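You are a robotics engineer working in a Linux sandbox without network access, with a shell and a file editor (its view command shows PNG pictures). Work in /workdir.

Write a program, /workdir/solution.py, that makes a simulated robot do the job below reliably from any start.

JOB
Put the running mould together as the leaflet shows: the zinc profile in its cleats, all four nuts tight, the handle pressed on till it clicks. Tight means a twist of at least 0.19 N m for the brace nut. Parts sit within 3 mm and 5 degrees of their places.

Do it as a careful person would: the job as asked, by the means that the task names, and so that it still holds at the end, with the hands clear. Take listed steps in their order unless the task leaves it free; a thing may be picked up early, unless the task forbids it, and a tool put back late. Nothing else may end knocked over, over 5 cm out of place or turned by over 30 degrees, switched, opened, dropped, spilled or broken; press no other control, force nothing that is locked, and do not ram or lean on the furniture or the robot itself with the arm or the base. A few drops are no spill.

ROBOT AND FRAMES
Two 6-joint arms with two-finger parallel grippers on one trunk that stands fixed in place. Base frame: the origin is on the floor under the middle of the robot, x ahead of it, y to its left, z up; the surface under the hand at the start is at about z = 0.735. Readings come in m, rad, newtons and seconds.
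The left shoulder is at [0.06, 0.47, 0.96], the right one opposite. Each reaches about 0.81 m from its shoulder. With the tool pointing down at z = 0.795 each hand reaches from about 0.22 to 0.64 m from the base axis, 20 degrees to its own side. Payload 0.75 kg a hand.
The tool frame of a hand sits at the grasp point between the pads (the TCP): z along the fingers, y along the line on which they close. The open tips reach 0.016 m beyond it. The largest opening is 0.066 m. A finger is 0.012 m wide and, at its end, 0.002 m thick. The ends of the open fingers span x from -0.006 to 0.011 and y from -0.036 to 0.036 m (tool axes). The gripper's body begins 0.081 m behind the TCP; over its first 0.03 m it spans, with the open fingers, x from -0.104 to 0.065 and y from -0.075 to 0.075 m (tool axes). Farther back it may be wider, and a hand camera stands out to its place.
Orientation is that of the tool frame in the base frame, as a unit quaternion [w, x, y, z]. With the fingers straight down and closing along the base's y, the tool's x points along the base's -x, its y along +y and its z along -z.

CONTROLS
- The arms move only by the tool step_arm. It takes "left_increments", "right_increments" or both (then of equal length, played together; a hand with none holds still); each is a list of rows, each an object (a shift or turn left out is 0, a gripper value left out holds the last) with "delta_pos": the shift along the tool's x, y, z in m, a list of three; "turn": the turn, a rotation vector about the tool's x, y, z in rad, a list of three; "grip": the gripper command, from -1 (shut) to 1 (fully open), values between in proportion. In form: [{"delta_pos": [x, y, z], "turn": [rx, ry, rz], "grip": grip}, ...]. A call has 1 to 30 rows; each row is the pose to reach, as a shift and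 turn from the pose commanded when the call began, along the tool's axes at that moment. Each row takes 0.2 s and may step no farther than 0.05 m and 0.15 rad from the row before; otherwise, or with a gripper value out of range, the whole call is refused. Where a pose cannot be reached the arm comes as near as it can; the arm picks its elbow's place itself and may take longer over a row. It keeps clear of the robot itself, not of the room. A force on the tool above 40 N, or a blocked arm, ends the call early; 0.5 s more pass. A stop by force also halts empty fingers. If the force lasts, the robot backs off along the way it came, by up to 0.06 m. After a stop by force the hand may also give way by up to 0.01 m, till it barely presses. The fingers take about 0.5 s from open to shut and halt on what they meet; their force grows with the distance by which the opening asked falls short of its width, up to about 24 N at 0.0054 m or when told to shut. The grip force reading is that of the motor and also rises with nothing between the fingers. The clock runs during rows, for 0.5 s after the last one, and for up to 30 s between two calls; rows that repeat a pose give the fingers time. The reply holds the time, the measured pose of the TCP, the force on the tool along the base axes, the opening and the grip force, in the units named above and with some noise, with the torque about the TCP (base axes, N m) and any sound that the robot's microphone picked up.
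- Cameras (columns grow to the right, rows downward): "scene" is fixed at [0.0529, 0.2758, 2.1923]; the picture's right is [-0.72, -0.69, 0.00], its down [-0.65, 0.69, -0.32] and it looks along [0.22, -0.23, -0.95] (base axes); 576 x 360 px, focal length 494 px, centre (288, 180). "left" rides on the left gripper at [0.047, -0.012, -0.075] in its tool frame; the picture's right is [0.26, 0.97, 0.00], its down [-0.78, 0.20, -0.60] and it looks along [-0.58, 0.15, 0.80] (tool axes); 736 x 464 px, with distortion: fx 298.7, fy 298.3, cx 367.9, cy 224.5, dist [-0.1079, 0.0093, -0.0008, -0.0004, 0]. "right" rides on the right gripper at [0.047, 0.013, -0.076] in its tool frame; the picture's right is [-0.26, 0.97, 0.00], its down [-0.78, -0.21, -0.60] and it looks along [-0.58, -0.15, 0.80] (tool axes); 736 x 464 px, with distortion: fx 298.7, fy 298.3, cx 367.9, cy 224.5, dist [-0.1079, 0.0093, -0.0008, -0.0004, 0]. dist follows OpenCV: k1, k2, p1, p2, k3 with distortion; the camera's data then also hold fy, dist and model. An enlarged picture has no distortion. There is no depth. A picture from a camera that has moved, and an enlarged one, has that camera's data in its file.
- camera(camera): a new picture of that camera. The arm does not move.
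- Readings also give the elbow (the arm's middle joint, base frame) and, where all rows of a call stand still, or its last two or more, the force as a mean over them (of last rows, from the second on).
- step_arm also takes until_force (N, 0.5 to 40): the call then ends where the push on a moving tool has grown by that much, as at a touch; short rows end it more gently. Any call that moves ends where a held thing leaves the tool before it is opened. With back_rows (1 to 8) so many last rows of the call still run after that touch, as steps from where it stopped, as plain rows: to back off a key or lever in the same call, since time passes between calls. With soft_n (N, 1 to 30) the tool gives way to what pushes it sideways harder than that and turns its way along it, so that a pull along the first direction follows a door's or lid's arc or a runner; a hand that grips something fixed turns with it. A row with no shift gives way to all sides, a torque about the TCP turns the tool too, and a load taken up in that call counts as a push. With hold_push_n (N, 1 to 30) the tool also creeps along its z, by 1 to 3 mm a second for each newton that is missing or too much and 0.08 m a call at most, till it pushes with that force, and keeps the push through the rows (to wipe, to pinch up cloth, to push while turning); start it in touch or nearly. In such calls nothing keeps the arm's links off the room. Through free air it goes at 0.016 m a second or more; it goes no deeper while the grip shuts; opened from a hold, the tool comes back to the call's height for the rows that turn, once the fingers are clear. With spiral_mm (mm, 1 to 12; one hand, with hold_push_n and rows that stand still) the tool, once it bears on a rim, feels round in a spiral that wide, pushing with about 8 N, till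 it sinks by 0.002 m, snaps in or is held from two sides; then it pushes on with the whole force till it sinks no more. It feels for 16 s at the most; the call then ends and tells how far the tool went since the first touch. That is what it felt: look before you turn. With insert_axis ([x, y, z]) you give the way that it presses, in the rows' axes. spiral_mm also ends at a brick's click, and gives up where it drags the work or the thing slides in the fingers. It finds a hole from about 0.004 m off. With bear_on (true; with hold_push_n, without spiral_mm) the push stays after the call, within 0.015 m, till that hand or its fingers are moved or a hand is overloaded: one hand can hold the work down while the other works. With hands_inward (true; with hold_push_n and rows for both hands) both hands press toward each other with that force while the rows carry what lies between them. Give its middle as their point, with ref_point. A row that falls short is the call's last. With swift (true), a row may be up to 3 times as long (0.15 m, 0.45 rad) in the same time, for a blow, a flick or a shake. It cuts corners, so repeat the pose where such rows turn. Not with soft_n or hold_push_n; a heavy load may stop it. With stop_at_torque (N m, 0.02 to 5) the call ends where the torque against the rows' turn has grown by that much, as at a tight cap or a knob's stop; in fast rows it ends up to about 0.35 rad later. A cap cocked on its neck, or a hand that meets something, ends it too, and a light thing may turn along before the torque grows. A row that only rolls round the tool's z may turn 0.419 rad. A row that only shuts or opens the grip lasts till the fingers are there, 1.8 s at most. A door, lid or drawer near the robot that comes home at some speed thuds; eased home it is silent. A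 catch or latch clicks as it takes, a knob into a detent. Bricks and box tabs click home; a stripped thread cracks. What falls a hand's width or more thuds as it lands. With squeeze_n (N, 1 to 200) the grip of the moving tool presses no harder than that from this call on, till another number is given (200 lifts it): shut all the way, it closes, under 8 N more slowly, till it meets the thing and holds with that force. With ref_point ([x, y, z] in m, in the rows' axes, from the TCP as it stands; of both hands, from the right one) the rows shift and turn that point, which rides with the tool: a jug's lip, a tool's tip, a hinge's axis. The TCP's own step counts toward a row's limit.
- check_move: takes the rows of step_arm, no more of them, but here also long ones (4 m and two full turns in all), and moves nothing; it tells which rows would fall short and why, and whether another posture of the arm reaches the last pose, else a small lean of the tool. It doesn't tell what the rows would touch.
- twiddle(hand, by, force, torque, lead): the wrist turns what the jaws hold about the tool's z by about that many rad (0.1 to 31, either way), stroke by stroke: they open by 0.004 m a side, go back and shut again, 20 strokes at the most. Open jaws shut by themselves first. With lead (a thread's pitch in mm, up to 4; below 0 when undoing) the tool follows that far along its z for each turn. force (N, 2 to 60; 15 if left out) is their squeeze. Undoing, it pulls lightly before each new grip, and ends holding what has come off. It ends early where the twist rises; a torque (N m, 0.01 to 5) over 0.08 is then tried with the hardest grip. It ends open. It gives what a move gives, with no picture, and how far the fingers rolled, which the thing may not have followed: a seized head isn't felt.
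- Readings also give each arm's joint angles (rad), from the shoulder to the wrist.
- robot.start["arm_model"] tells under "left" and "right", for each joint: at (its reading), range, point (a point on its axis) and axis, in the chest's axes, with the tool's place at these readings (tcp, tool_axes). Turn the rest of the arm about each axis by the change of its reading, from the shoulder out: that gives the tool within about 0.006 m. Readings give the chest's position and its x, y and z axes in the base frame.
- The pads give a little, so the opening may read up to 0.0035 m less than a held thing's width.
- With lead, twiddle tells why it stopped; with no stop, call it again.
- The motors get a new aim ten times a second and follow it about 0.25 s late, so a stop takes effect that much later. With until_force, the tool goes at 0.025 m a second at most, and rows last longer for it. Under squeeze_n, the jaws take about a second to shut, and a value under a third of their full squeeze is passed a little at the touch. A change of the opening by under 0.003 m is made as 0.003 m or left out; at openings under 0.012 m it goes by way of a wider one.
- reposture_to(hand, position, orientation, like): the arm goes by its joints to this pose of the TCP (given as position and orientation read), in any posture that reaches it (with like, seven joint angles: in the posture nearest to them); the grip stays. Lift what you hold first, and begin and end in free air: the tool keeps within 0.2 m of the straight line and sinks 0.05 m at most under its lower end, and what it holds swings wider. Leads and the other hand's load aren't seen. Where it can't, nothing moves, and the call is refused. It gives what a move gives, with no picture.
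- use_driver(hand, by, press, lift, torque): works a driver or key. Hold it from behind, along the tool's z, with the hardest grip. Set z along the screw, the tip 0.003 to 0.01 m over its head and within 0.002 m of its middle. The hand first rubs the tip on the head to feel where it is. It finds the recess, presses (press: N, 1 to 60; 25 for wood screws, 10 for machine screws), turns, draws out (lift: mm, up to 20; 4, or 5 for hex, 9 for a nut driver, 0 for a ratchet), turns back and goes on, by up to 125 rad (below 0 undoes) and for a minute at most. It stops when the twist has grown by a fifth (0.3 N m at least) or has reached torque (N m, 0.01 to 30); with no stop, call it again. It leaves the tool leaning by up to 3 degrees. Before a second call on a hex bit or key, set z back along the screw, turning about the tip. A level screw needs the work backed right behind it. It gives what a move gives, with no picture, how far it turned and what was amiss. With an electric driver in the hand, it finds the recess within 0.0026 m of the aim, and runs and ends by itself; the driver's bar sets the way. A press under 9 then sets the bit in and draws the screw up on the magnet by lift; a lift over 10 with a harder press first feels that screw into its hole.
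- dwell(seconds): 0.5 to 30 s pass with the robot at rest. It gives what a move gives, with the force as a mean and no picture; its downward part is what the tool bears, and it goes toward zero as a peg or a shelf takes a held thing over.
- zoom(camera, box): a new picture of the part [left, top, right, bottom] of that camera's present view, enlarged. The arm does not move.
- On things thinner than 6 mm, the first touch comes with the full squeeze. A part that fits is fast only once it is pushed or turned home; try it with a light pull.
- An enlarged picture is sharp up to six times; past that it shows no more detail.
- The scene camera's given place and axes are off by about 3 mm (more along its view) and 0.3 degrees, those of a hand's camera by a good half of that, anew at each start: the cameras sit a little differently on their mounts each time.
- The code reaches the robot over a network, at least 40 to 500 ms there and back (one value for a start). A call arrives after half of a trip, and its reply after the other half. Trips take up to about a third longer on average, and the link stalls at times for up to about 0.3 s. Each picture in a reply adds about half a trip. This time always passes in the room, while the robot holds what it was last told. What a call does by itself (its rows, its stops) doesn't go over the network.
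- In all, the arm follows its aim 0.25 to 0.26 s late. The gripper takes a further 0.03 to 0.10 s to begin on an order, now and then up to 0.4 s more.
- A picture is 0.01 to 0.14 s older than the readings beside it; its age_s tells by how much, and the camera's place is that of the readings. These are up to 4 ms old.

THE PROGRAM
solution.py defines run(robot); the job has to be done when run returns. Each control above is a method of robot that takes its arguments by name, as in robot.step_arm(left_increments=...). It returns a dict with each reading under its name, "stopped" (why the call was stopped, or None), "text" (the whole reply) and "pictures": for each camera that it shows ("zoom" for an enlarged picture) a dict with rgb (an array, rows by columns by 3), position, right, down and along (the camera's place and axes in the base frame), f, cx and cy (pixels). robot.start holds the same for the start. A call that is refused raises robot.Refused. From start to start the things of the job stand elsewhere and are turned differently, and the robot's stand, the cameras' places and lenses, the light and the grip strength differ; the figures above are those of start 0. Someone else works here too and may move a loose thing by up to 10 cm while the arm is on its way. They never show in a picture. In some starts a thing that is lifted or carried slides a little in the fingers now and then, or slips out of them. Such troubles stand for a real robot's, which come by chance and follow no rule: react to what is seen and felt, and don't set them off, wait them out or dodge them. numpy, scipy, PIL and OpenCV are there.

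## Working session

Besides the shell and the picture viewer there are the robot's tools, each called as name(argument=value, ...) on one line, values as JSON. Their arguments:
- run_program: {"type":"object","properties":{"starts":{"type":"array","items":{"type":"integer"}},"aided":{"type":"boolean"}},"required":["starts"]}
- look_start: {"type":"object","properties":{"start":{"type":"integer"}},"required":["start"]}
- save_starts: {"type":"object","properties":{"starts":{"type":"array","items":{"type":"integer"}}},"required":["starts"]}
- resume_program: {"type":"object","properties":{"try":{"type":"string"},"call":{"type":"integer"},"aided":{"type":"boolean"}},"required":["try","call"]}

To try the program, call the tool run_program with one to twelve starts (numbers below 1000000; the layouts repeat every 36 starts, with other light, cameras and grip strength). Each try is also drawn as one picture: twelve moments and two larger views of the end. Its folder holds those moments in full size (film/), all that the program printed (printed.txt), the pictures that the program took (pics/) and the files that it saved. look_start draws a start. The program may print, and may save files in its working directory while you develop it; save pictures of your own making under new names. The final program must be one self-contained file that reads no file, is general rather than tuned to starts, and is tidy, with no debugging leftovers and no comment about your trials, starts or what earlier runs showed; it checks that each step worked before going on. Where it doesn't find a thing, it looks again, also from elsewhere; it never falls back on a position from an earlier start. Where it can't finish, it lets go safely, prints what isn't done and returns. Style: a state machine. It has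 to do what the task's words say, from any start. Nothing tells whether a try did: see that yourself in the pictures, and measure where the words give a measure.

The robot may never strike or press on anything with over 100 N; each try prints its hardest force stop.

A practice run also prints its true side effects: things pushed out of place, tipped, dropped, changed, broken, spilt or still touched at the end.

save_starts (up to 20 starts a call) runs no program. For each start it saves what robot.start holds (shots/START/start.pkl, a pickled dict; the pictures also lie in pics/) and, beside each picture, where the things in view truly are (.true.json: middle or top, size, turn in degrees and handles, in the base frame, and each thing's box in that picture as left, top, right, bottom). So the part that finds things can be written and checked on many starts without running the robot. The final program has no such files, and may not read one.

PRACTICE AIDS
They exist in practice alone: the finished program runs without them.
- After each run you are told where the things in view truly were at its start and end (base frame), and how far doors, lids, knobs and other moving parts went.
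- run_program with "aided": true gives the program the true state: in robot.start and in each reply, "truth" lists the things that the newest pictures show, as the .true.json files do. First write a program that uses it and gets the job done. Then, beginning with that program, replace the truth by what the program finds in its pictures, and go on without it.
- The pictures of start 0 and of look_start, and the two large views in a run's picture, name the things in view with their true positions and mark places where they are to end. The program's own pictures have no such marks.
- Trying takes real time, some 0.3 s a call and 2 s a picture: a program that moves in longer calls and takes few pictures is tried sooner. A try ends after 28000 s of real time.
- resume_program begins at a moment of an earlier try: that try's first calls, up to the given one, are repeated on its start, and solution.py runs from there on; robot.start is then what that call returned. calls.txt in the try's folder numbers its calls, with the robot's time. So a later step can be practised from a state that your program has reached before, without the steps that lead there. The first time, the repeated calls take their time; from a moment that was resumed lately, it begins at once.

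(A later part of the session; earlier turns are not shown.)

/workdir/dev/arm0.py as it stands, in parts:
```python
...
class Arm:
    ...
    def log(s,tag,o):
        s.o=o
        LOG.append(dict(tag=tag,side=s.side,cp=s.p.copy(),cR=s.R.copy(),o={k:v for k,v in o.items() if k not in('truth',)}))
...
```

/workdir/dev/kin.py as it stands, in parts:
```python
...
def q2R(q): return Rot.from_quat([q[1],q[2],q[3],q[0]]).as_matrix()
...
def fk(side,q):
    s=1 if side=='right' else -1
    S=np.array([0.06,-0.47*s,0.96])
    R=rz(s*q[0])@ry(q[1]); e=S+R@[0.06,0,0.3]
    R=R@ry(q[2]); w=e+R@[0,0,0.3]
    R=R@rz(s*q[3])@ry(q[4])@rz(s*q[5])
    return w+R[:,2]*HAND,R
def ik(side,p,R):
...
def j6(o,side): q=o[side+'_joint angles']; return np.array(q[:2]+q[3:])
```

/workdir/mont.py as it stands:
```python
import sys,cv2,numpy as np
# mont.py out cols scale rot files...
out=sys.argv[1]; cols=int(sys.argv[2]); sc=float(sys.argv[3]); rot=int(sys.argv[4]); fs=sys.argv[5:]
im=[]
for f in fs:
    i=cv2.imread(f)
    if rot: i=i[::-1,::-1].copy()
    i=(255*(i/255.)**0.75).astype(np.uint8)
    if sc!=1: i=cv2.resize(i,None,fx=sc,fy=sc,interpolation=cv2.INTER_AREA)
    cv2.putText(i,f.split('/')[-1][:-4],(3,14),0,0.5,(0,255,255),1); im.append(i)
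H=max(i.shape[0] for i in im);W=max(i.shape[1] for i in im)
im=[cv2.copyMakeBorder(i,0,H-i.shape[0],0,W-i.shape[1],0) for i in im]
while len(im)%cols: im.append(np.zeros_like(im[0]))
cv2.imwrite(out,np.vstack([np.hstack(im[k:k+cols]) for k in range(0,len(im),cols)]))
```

```bash
cd /workdir; cat > t.py <<'E'
exec(open('dv.py').read())
np.set_printoptions(precision=1,linewidth=250)
for r,run in enumerate(['010_start0','010_start7']):
    L=pickle.load(open(f'runs/{run}/log.pkl','rb'))
    for j in (0,1,2):
        E=[e for e in L if e['tag']==f'j{j}']
        P=np.array([e['o']['right_position'] for e in E])
        q0=ik('right',P[0],q2R(E[0]['o']['right_orientation']))
        J=np.array([(fk('right',q0+1e-6*np.eye(6)[k])[0]-fk('right',q0)[0])/1e-6 for k in range(3)]).T
        d=np.linalg.solve(J,(P-P[0]).T)*np.linalg.norm(J,axis=0)[:,None]*1e3
        print('moving',j,'lever',np.linalg.norm(J,axis=0)*1e3)
        for k in range(3): print('   ',' '.join('%.1f'%v for v in d[k]))
        qq=np.array([j6(e['o'],'right') for e in E])
        for k in range(3,6): print('   w',' '.join('%.0f'%v for v in (qq[:,k]-qq[0,k])*1e3))
E
python t.py
```

```text
moving 0 lever [501.3 502.3 441.3]
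    0.0 0.6 1.3 1.5 1.6 2.8 3.0 3.2 3.4 5.0 5.7 5.5 5.6 5.7 5.9 7.5 8.1 8.7 9.4 9.9 10.0 10.0 9.6 9.6 9.6 9.6 9.6 9.3 8.0 7.6 7.4 6.4 5.7 4.8 3.9 3.6 3.6 3.3 3.2 2.4
    -0.0 0.3 0.3 0.4 1.0 1.1 1.2 1.3 1.7 1.9 2.1 0.7 0.8 1.0 1.1 1.8 2.0 2.0 2.1 2.3 2.4 2.5 2.8 2.8 3.0 3.1 3.2 3.2 3.7 3.7 3.3 3.2 3.3 3.5 3.8 3.8 3.9 3.7 3.7 3.9
    -0.0 0.1 0.3 0.5 0.9 0.7 0.7 0.9 0.6 0.6 0.6 2.2 2.1 1.9 1.8 1.3 1.3 1.6 1.6 1.5 1.6 1.7 1.5 1.7 1.7 1.8 2.0 1.8 1.4 1.4 2.0 2.0 2.0 1.9 1.8 1.8 1.7 1.9 2.0 1.8
   w 0 0 -2 -2 -2 -2 -2 -2 -2 -2 -2 -2 -2 -2 -2 -2 -2 -2 -2 -2 -2 -2 -2 -2 -2 -2 -2 -2 -2 -2 -2 -2 -2 -2 -2 -4 -4 -4 -4 -4
   w 0 -1 -1 -1 -1 -1 -1 -1 -1 -1 -1 2 4 4 4 2 2 2 0 0 0 0 0 0 0 0 -1 0 0 0 0 0 0 0 0 0 0 0 0 0
   w 0 0 0 -2 -3 -3 -3 -3 -3 -2 0 -5 -5 -5 -5 -5 -5 -5 -5 -5 -5 -5 -7 -7 -7 -7 -3 -3 -3 -3 -3 -3 -5 -7 -9 -3 -3 -3 -3 -3
moving 1 lever [500.  501.3 441.4]
    0.0 -0.1 -0.2 -0.2 -0.1 -0.1 -0.2 -0.4 -0.6 -0.6 -0.8 -0.9 -0.8 -0.8 -0.9 -0.9 -0.9 -0.9 -1.0 -1.0 -1.0 -1.0 -1.2 -1.2 -1.3 -1.3 -1.0 -1.1 -1.1 -1.1 -1.2 -1.2 -1.3 -1.3 -1.2 -1.3 -1.3 -1.3 -1.3 -1.4
    -0.0 0.4 0.7 0.8 1.4 3.4 3.9 5.2 6.9 7.8 8.7 9.2 9.7 11.8 13.2 14.7 16.1 18.2 18.7 20.3 19.9 20.4 20.7 20.9 21.0 20.6 21.5 21.3 21.2 21.1 20.5 20.8 20.5 19.2 20.2 19.4 18.5 17.8 14.8 14.5
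    -0.0 -0.6 -0.4 -0.4 -0.5 -0.8 -0.8 1.7 1.1 0.6 0.9 0.5 0.6 0.5 0.7 0.7 0.1 0.1 0.3 3.4 3.8 2.6 2.0 1.8 1.6 2.0 0.4 0.5 0.5 0.5 1.1 0.4 0.6 1.9 0.3 1.1 0.9 1.2 -1.0 -1.1
   w 0 0 0 0 0 0 0 0 0 0 0 0 0 0 0 0 0 0 0 0 0 0 0 0 0 0 0 0 0 0 0 0 0 0 0 0 -1 -1 -1 -1
   w 0 -1 -1 -1 -1 -5 -7 0 0 -1 -1 -3 -5 -5 -5 -5 -7 -7 -7 2 6 4 4 4 4 6 -1 -1 -1 -1 2 0 0 6 0 4 4 4 -1 -3
   w 0 0 0 0 0 0 0 0 0 0 0 0 0 0 0 0 0 0 0 0 0 0 0 0 0 0 0 0 0 0 0 0 0 0 0 0 0 0 0 0
moving 2 lever [499.7 502.3 441.8]
    0.0 -0.0 0.0 0.0 -0.1 0.0 0.2 0.2 0.2 0.2 0.1 0.1 -0.1 0.2 0.2 -0.0 -0.1 -0.2 -0.2 -0.0 -0.1 -0.0 -0.1 -0.1 -0.2 -0.2 0.0 -0.0 -0.4 -0.4 -0.5 -0.6 -0.5 -0.5 -0.4 -0.3 -0.3 -0.3 -0.4 -0.3
    -0.0 -0.1 -0.4 -1.8 -2.1 -2.3 -2.3 -2.2 -2.5 -2.2 -2.9 -3.2 -3.7 -3.2 -3.2 -3.4 -3.7 -4.0 -4.2 -4.0 -4.3 -4.5 -4.7 -4.9 -5.5 -5.7 -6.2 -6.7 -6.7 -7.0 -6.9 -7.0 -7.4 -7.6 -7.7 -8.0 -7.0 -7.1 -7.3 -7.4
    -0.0 0.0 0.3 2.1 2.3 2.4 3.5 4.7 4.9 4.7 5.7 5.8 6.2 6.5 6.6 7.9 8.2 8.4 8.8 8.8 9.1 9.3 9.4 9.2 9.6 9.7 9.6 9.8 9.3 8.9 8.5 8.2 7.6 6.0 5.7 5.5 3.6 3.7 3.6 3.5
   w 0 0 0 0 0 0 0 0 0 0 0 0 0 0 0 0 0 0 0 0 -2 -2 -2 -2 -2 -2 -2 -2 -2 -2 -2 -2 -2 -2 -2 -2 -2 -2 -2 -2
   w 0 0 0 3 5 5 5 3 3 0 3 3 3 2 2 -2 0 0 0 0 0 0 0 0 0 2 3 5 5 7 5 5 5 7 7 9 3 3 2 2
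   w 0 0 0 0 0 0 0 0 0 0 0 0 0 0 0 0 0 0 0 0 0 0 0 0 0 0 0 0 0 0 0 0 0 0 0 0 0 0 0 1
moving 0 lever [501.6 502.5 441.1]
    0.0 0.0 -0.1 0.6 0.6 0.8 1.0 2.0 2.2 2.6 3.3 4.0 4.0 4.3 4.7 5.5 5.7 6.7 7.3 7.4 7.3 7.4 7.4 7.4 7.4 7.2 7.2 6.0 5.9 5.2 5.2 5.1 3.9 3.8 2.9 2.8 1.6 1.4 1.0 0.8
    -0.0 0.6 0.8 0.6 0.8 0.8 1.3 1.2 1.3 1.4 1.5 1.7 1.9 2.0 2.1 2.3 2.4 2.5 2.5 2.7 3.0 3.2 3.2 3.3 3.4 3.5 3.6 3.5 3.5 3.6 3.8 3.7 4.0 4.0 4.3 4.4 4.1 4.2 4.2 4.3
    -0.0 -0.1 0.0 0.5 0.7 0.9 1.0 1.2 1.3 1.4 1.5 1.6 1.6 1.7 1.7 1.9 1.9 2.1 2.2 2.0 1.9 1.8 1.9 2.0 2.0 1.7 1.8 2.4 2.5 2.3 2.2 2.3 2.2 2.1 1.9 1.9 2.2 2.2 2.2 2.3
   w 0 0 -2 3 3 3 3 3 3 3 0 0 0 0 0 0 -2 -2 -2 -2 -2 -2 -2 -2 -2 -2 -2 -2 -2 -2 -2 -2 1 3 3 3 3 3 1 1
   w 0 0 -2 -2 -2 -2 -2 -2 -2 -2 -2 -2 -2 -2 -2 -2 -2 -3 -3 -3 -3 -3 -3 -3 -3 -3 -3 -3 -3 -3 -3 -3 -3 -3 -3 -3 -3 -3 -3 -3
   w 0 0 4 -7 -7 -7 -7 -5 -3 -3 -2 -2 -2 -2 -2 -2 0 2 4 4 4 4 4 4 4 2 2 -2 -2 -3 -3 -3 -3 -3 -5 -5 -9 -9 -3 -3
moving 1 lever [500.2 501.5 441.7]
    0.0 -0.0 -0.7 -0.9 -0.7 -0.6 -0.7 -0.7 -2.0 -1.0 -1.0 -0.9 -0.8 -1.0 -1.0 -1.0 -1.8 -1.1 -1.1 -1.3 -1.3 -1.3 -1.3 -1.4 -1.4 -1.3 -1.3 -1.3 -1.3 -1.7 -1.7 -1.7 -0.8 -0.9 -0.9 -1.0 -1.0 -0.9 -0.9 -0.9
    -0.0 0.4 0.6 0.8 1.7 3.1 3.9 4.2 7.4 7.3 7.5 11.1 12.3 12.4 12.9 15.5 16.3 19.1 19.2 19.7 20.0 20.0 19.5 19.6 19.6 19.3 19.6 19.6 19.1 18.9 18.8 18.5 18.3 18.2 17.9 18.2 18.0 17.6 17.4 16.9
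    -0.0 -0.3 -0.7 -0.6 -0.2 1.0 1.0 0.8 0.8 1.3 1.3 0.8 1.2 1.1 1.0 0.5 1.4 0.8 0.8 0.6 0.6 0.8 1.5 1.4 1.4 1.9 1.5 1.5 2.2 2.2 2.2 2.2 2.0 1.9 1.9 1.3 1.1 0.4 0.5 0.7
   w 0 2 4 4 4 4 4 4 -5 -1 -1 0 0 0 0 0 -3 -1 -1 -1 -1 -1 -1 -1 -1 -1 -1 -1 -1 -3 -3 -3 4 4 4 4 4 4 6 6
   w 0 -2 0 0 -2 2 2 2 3 3 3 2 3 3 3 0 3 2 2 0 0 0 3 3 3 5 3 3 7 7 7 7 9 7 7 7 9 5 5 5
   w 0 -4 -4 -4 -4 -6 -6 -6 8 7 7 0 -4 -4 -4 -2 1 1 1 1 1 1 1 1 1 1 1 1 1 1 1 1 -4 -4 -4 -6 -6 -6 -6 -6
moving 2 lever [498.6 501.5 441.2]
    0.0 0.0 0.0 -0.1 -0.2 -0.2 -0.3 -1.2 -1.3 -1.2 -1.2 -1.2 -1.2 -1.3 -1.2 -1.2 -1.7 -1.7 -1.6 -1.1 -1.1 -1.1 -1.2 -1.1 -1.2 -1.1 -1.0 -1.0 -1.0 -1.0 -1.2 -1.2 -1.1 -1.0 -1.0 -1.0 -0.9 -1.0 -1.0 -0.8
    -0.0 -0.4 -0.5 -0.8 -1.0 -1.0 -1.2 -1.6 -1.9 -2.1 -2.3 -2.4 -2.5 -2.1 -2.1 -2.0 -3.3 -3.5 -3.7 -3.9 -4.1 -4.3 -4.9 -5.3 -5.1 -5.3 -4.9 -5.0 -5.3 -5.5 -5.5 -5.6 -6.3 -6.4 -6.6 -6.5 -6.5 -7.0 -7.2 -7.4
    -0.0 0.3 0.3 0.4 1.7 1.5 1.6 2.2 2.3 2.5 2.7 4.0 4.4 5.5 5.4 6.8 8.1 8.1 8.3 8.4 8.4 8.5 9.1 9.2 8.9 8.8 8.4 8.1 7.8 7.6 7.3 6.9 6.9 5.7 5.5 5.1 4.8 4.5 4.2 4.0
   w 0 0 0 0 0 0 0 -6 -6 -6 -6 -6 -6 -6 -6 -6 -9 -9 -9 -6 -6 -6 -6 -6 -6 -6 -6 -6 -6 -6 -6 -6 -6 -6 -6 -6 -6 -6 -6 -6
   w 0 2 0 0 0 -2 -2 0 0 0 0 0 0 0 -2 -5 -3 -3 -2 -2 -2 0 2 2 0 0 0 0 0 0 0 0 0 2 2 2 2 2 2 2
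   w 0 0 0 0 -1 -1 -1 7 7 7 7 11 11 11 11 11 13 13 13 11 11 11 9 2 0 0 0 0 0 0 0 0 0 0 0 0 0 0 0 0
```

```bash
cd /workdir; ls runs/006_start0/pics | grep png | tr '\n' ' '; cat shots/0/pics/000_left.true.json | head -c 2500; cat errfit.py
```

```text
000_left.png 000_right.png 000_scene.png 003_right.png 004_zoom.png 007_right.png 008_zoom.png 011_right.png 012_zoom.png 014_right.png 015_zoom.png 018_right.png 019_zoom.png 021_right.png 022_zoom.png 025_right.png 026_zoom.png 029_right.png 030_zoom.png 031_zoom.png 033_right.png 034_zoom.png 035_zoom.png 039_left.png 040_zoom.png 041_zoom.png 044_left.png 045_zoom.png 047_left.png 048_zoom.png 051_left.png 052_zoom.png {"time_s": 0.0, "things": [{"name": "stock", "centre": [0.486, -0.36, 0.797], "size": [0.224, 0.026, 0.106], "yaw": -90.0, "tilt": 0, "foot_top_z": [0.744, 0.85], "box": [-41, 87, 88, 166]}, {"name": "zinc profile", "centre": [0.406, -0.335, 0.795], "size": [0.132, 0.002, 0.102], "yaw": -90.0, "tilt": 2, "foot_top_z": [0.744, 0.846], "box": [-37, 52, 55, 106]}, {"name": "pillar", "centre": [0.566, 0.154, 0.774], "size": [0.022, 0.022, 0.061], "yaw": 8.0, "tilt": 0, "foot_top_z": [0.744, 0.805], "box": [320, 233, 339, 269]}, {"name": "long brace", "centre": [0.495, 0.26, 0.757], "size": [0.21, 0.023, 0.01], "yaw": -89.0, "tilt": 0, "foot_top_z": [0.752, 0.762], "box": [340, 200, 458, 241]}, {"name": "pillar", "centre": [0.286, 0.266, 0.774], "size": [0.022, 0.022, 0.061], "yaw": -19.0, "tilt": 0, "foot_top_z": [0.744, 0.805], "box": [461, 65, 499, 97]}, {"name": "short brace", "centre": [0.435, 0.26, 0.757], "size": [0.164, 0.023, 0.01], "yaw": -92.0, "tilt": 0, "foot_top_z": [0.752, 0.762], "box": [367, 165, 458, 204]}, {"name": "brace nut", "centre": [0.335, 0.403, 0.752], "size": [0.027, 0.027, 0.016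], "yaw": 45.0, "tilt": 0, "foot_top_z": [0.744, 0.76], "box": [541, 137, 565, 161]}, {"name": "brace nut", "centre": [0.435, 0.391, 0.752], "size": [0.027, 0.027, 0.016], "yaw": -119.0, "tilt": 0, "foot_top_z": [0.744, 0.76], "box": [503, 200, 519, 210]}, {"name": "brace nut", "centre": [0.491, -0.201, 0.752], "size": [0.027, 0.027, 0.016], "yaw": -119.0, "tilt": 0, "foot_top_z": [0.744, 0.76], "box": [93, 136, 115, 150]}, {"name": "brace nut", "centre": [0.231, -0.48, 0.752], "size": [0.027, 0.027, 0.016], "yaw": 125.0, "tilt": 0, "foot_top_z": [0.744, 0.76]}, {"name": "red handle", "centre": [0.358, -0.35, 0.758], "size": [0.031, 0.03, 0.041], "yaw": 2.0, "tilt": 81, "foot_top_z": [0.74, 0.776], "box": [-27, 16, 23, 56]}, {"name": "slipper", "centre": [0.395, 0.03, 0.797], "size": [0.05, 0.25, 0.106], "yaw": -90.0, "tilt": 0, "foot_top_z": [0.744, 0.85], "box": [220, -6, 297, 208]}, {"name": "running mould work board", "centre": [0.4, -0.04, 0.749], "size": [0.9, 0.36, 0.029], "yaw": -90.0, "tilt": 0, "foot_top_z": [0.735, 0.764], "box": [-42, -58, 608, 270]}, {"name": "leaflet", "centre": [0.742, -0.078, 0.868], "size": [0.42, 0.193, 0.265], "yaw": -93.0, "tilt": 0, "foot_top_z": [0.735, 1.0], "box": [46, 237, 319, 465]}]}exec(open('dv.py').read())
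from scipy.optimize import least_squares
g,P,V=pickle.load(open('geofit.pkl','rb'))
def axes(side,q):
    s=1 if side=='right' else -1
    S=np.array([0.06,-0.47*s,0.96]); R0=rz(s*q[0]); R1=R0@ry(q[1]); e=S+R1@[0.06,0,0.3]; R2=R1@ry(q[2]); w=e+R2@[0,0,.3]; R3=R2@rz(s*q[3]); R4=R3@ry(q[4])
    return np.array([S,S,e,w,w,w]),np.array([s*R0[:,2],R0[:,1],R1[:,1],s*R2[:,2],R3[:,1],s*R4[:,2]]),w+R4[:,2]*HAND
def grav(side,q):
    pt,ax,t=axes(side,q); m=[((pt[1]+pt[2])/2,1.3,1),((pt[2]+pt[3])/2,1.2,2),(pt[3]+.4*(t-pt[3]),.9,5)]
    return np.array([sum(ax[j]@np.cross(c-pt[j],[0,0,-9.8*k]) for c,k,l in m if l>=j) for j in range(6)])
for run in P:
  for side in ('right','left'):
    W=[v for v in V if v['run']==run and v['side']==side]
    Q=[j6(v['o'],side) for v in W]; TR=[pose(q2R(v['o'][side+'_orientation']),v['o'][side+'_position']) for v in W]
    CR=[tr@inv(v['hand']) for tr,v in zip(TR,W)]
    GT=[grav(side,q) for q in Q]; SG=[np.sign(ik(side,v['cp'],v['cR'])-q) if ik(side,v['cp'],v['cR']) is not None else np.zeros(6) for v,q in zip(W,Q)]
    def res(x,mode,pri=True):
        out=[]
        for v,q,tr,cr,gt,sg in zip(W,Q,TR,CR,GT,SG):
            dq=x[:6]+(x[15:21]*gt if 'g' in mode else 0)+(x[21:27]*sg if 'b' in mode else 0)
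            p,R=fk(side,q); p2,R2=fk(side,q+dq); T=pose(R2,p2+x[12:15])@inv(pose(R,p))@tr
            if 'p' in mode: T[:3,3]=tr[:3,3]+x[12:15]+x[27]*(p2-p)
            C=T@nudge(np.r_[x[6:9],x[9:12]])@inv(tr)@cr
            a=C@v['hand']; b=v['T']@v['hand']
            out.append(np.r_[(a[:3,3]-b[:3,3])*1e3,rv(a[:3,:3]@b[:3,:3].T)/D*4])
        out=np.array(out)
        return np.r_[out.ravel(),x[:6]/.1,x[6:9]/.01,x[9:12]/.05,x[12:15]/.02,x[15:21]/.05,x[21:27]/.02,x[27]] if pri else out
    print(run,side,len(W))
    for mode in ('','g','gb','gp'):
        x=least_squares(res,np.zeros(28),args=(mode,),loss='soft_l1').x; r=res(x,mode,False)
        print('  %3s'%mode,'mad',np.median(np.abs(r),0)*1.48/[1,1,1,4,4,4],'off',x[:6]/D,'cam',x[6:9]*1e3,x[9:12]/D,'base',x[12:15]*1e3)
        if mode: print('        g',x[15:21]/D,'b',x[21:27]/D,x[27])
```

```bash
cd /workdir; python errfit.py | grep -A1 -E "^runs|^0|right|left" | head -20; P=runs/006_start0/pics; python mont.py pics/t.png 4 0.55 1 $P/*zoom.png
```

```text
008_start0 right 28
      mad [0.32 0.46 0.39 0.13 0.13 0.04] off [-0.45 -0.09 -0.07  1.35  1.79 -3.8 ] cam [ 3.45  1.75 -2.24] [-0.17 -0.08 -0.64] base [ 4.72 -0.93 -2.15]
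--
008_start0 left 24
      mad [0.33 0.28 0.66 0.09 0.12 0.06] off [-0.7  -0.15 -0.01  2.47 -1.45 -1.04] cam [0.33 1.13 0.83] [ 0.1  -0.1   0.09] base [-5.04  2.59 -1.77]
--
008_start7 right 27
      mad [0.37 0.48 0.82 0.11 0.17 0.08] off [-0.05  0.13 -0.52 -0.59  2.06  3.19] cam [ 0.26  0.45 -0.94] [-0.17 -0.12  0.55] base [ 2.7   1.59 -4.16]
--
008_start7 left 21
      mad [0.49 0.6  1.   0.11 0.16 0.1 ] off [ 0.33  0.36 -0.36 -1.04  1.49  3.08] cam [0.06 1.72 0.74] [-0.03 -0.28 -0.59] base [3.02 0.67 0.54]
```

View /workdir/pics/t.png

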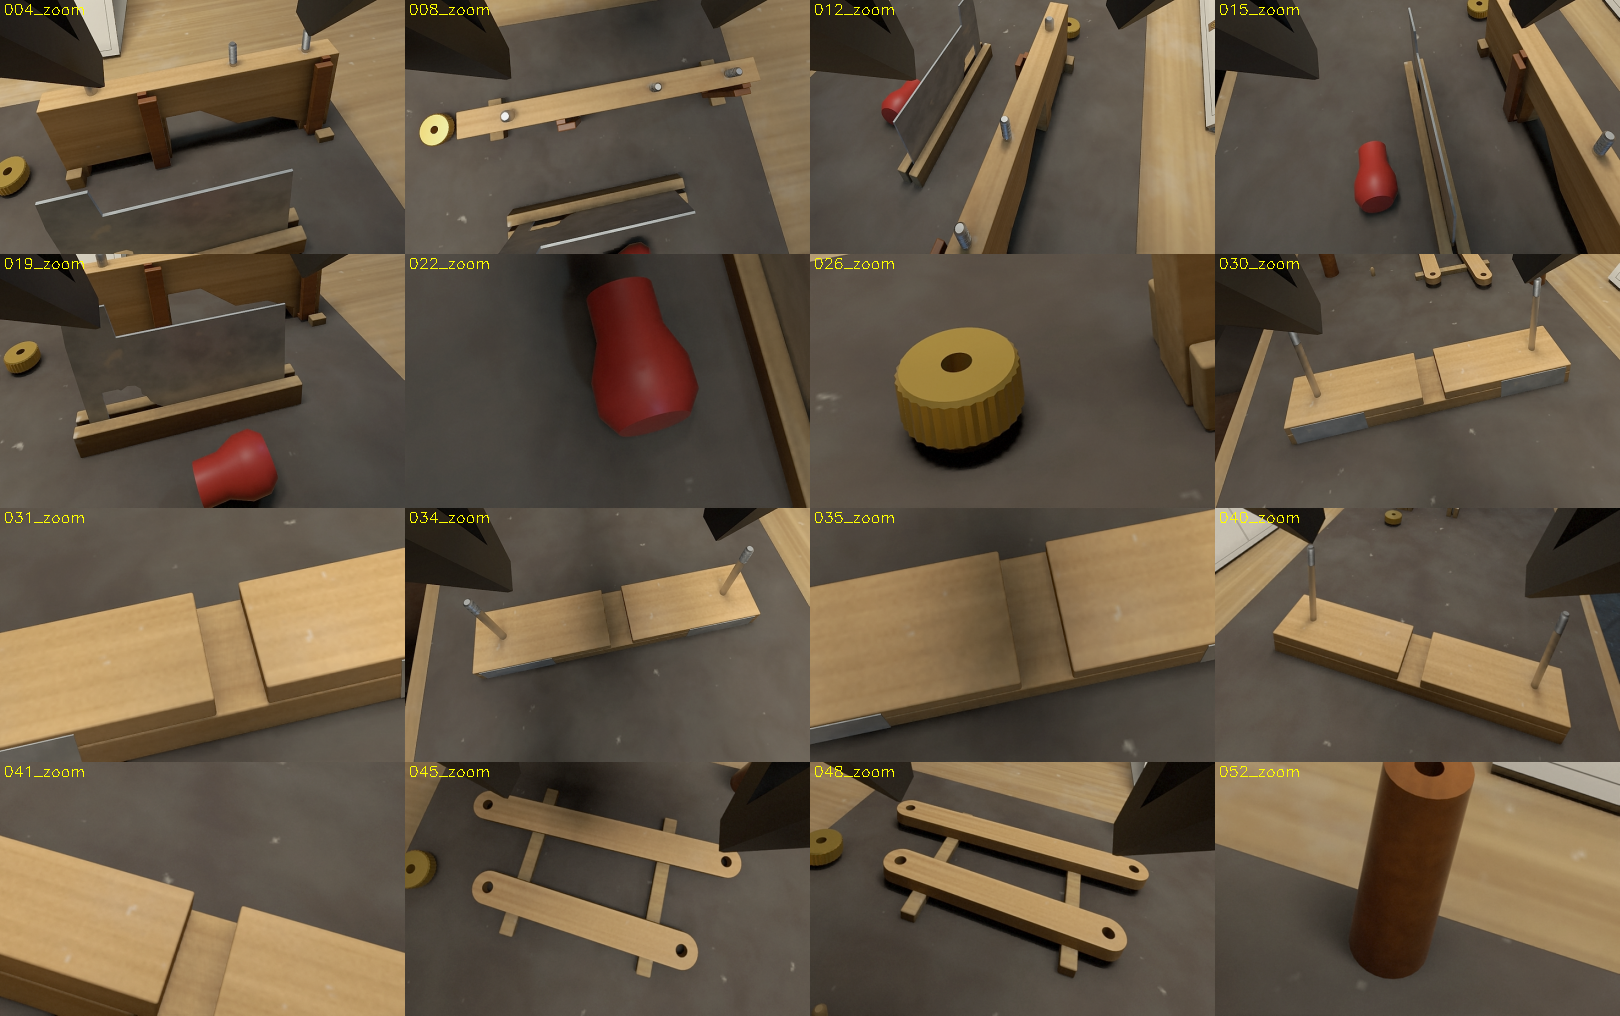

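```bash
cd /workdir; cat runs/006_start0/pics/003_right.json; echo; cat runs/006_start0/pics/004_zoom.json; echo; python - <<'E'
import pickle
g,P,V=pickle.load(open('geofit.pkl','rb'))
print({k:round(v,1) for k,v in g.items()})
s=pickle.load(open('shots/0/start.pkl','rb'))
print(s.keys()); print(s['arm_model']['right'])
import cv2,scipy,numpy; print(cv2.__version__,scipy.__version__,numpy.__version__)
E
python --version
```

```text
{"position": [0.3152, -0.3415, 1.0035], "right": [0.2299, 0.9674, 0.1063], "down": [0.4648, -0.2052, 0.8613], "along": [0.855, -0.1486, -0.4968], "f": 298.7, "cx": 367.9, "cy": 224.5, "fy": 298.3, "dist": [-0.1079, 0.0093, -0.0008, -0.0004, 0], "model": "radial", "age_s": 0.125}
{"position": [0.3151, -0.3416, 1.0035], "right": [0.23, 0.9674, 0.1063], "down": [0.4648, -0.2052, 0.8613], "along": [0.855, -0.1487, -0.4967], "f": 586.3, "cx": 369.4, "cy": 467.6, "age_s": 0.128}
{'sl_l': 125, 'sl_w': np.float64(25.1), 'sl_h': np.float64(23.0), 'gr_w': np.float64(9.7), 'gr_z': np.float64(13.1), 'st_x': np.float64(100.3), 'st_r': 3, 'st_top': np.float64(105.4), 'st_ch': 1.0, 'st_tr': np.float64(2.1), 'k_t': np.float64(9.0), 'k_h': np.float64(84.1), 'k_a': np.float64(42.2), 'k_b': np.float64(-182.0), 'k_s3': -100, 'k_s4': np.float64(-158.2), 'k_peg': np.float64(5.4), 'peg_r': 4, 'peg_top': np.float64(96.0), 'c1a': np.float64(-26.8), 'c1b': np.float64(-33.8), 'c1c': np.float64(-39.8), 'c2a': np.float64(-173.0), 'c2b': np.float64(-166.5), 'c2c': np.float64(-160.2), 'c_t': np.float64(12.3), 'c_o': np.float64(16.7), 'c_top': np.float64(84.5), 'c_lip': np.float64(80.9), 'c_bot': 2, 'n1': np.float64(26.4), 'n2': np.float64(-26.7), 'nz': np.float64(13.6), 'a1': np.float64(-41.6), 'a1z': np.float64(49.6), 'a2': np.float64(-68.8), 'a2z': np.float64(50.9), 'a3':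 np.float64(-99.4), 'a3z': np.float64(26.4), 'a4': np.float64(-129.8), 'a4z': np.float64(24.3), 'a5': np.float64(-156.1), 'a5z': np.float64(10.8), 'z_l': np.float64(65.7), 'z_t': 1, 'z_h': np.float64(78.3), 'z_tab': np.float64(100.5), 'z_ta': np.float64(40.9), 'z_tb': np.float64(39.0), 'z_tc': np.float64(64.7), 'bl': np.float64(93.5), 'bs': np.float64(70.7), 'b_w': np.float64(11.2), 'b_h': np.float64(9.8), 'b_hole': np.float64(3.6), 'bat_x0': np.float64(9.8), 'bat_x1': np.float64(119.5), 'bat_y0': np.float64(250.6), 'bat_y1': np.float64(350.6), 'bat_w': np.float64(5.0), 'bat_h': 8, 'zh_x': np.float64(4.3), 'zh_in': np.float64(1.5), 'zh_out': np.float64(9.5), 'zh_y0': np.float64(-370.6), 'zh_y1': np.float64(-220.7), 'zh_h': np.float64(18.0), 'bk_x': np.float64(85.7), 'bk_in': np.float64(9.6), 'bk_out': np.float64(17.4), 'bk_y0': np.float64(-215.5), 'bk_y1': np.float64(-420.0), 'bk_w': np.float64(5.9), 'bk_h': np.float64(14.8), 'bd_x': np.float64(179.0), 'bd_y': np.float64(450.0), 'bd_h': 9}
dict_keys(['stopped', 'text', 'time', 'left_position', 'left_orientation', 'left_wrist_force', 'left_moment', 'left_width', 'left_grasp_force', 'left_joint angles', 'left_elbow', 'right_position', 'right_orientation', 'right_wrist_force', 'right_moment', 'right_width', 'right_grasp_force', 'right_joint angles', 'right_elbow', 'chest position', 'chest axes', 'pictures', 'arm_model'])
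{'at': [0.7114, 0.14382, 0.0, 1.50692, -0.00052, 1.50343, 0.70948], 'range': [[-3.05433, 3.05433], [-1.81514, 1.22173], [0.0, 0.0], [0.03491, 3.10669], [-3.05433, 3.05433], [-1.8326, 2.19911], [-3.05433, 3.05433]], 'point': [[0.06, -0.47, -0.0481], [0.06, -0.47, 0.0], [0.06, -0.47, 0.0], [0.1372, -0.4034, 0.2884], [0.2882, -0.2733, 0.2724], [0.3637, -0.2082, 0.2644], [0.3628, -0.2091, 0.1596]], 'axis': [[0.0, 0.0, 1.0], [-0.6529, 0.7574, 0.0], [0.0, 0.0, 0.0], [-0.6529, 0.7574, 0.0], [0.755, 0.6508, -0.08], [-0.6529, 0.7574, -0.0006], [-0.0092, -0.0087, -0.9999]], 'slides': [False, False, False, False, False, False, False], 'tcp': [0.362, -0.2099, 0.0646], 'tool_axes': [[-1.0, -0.0012, 0.0084], [-0.0013, 1.0, -0.0087], [-0.0084, -0.0087, -0.9999]]}
4.12.0 1.16.1 2.3.5
Python 3.13.15
```

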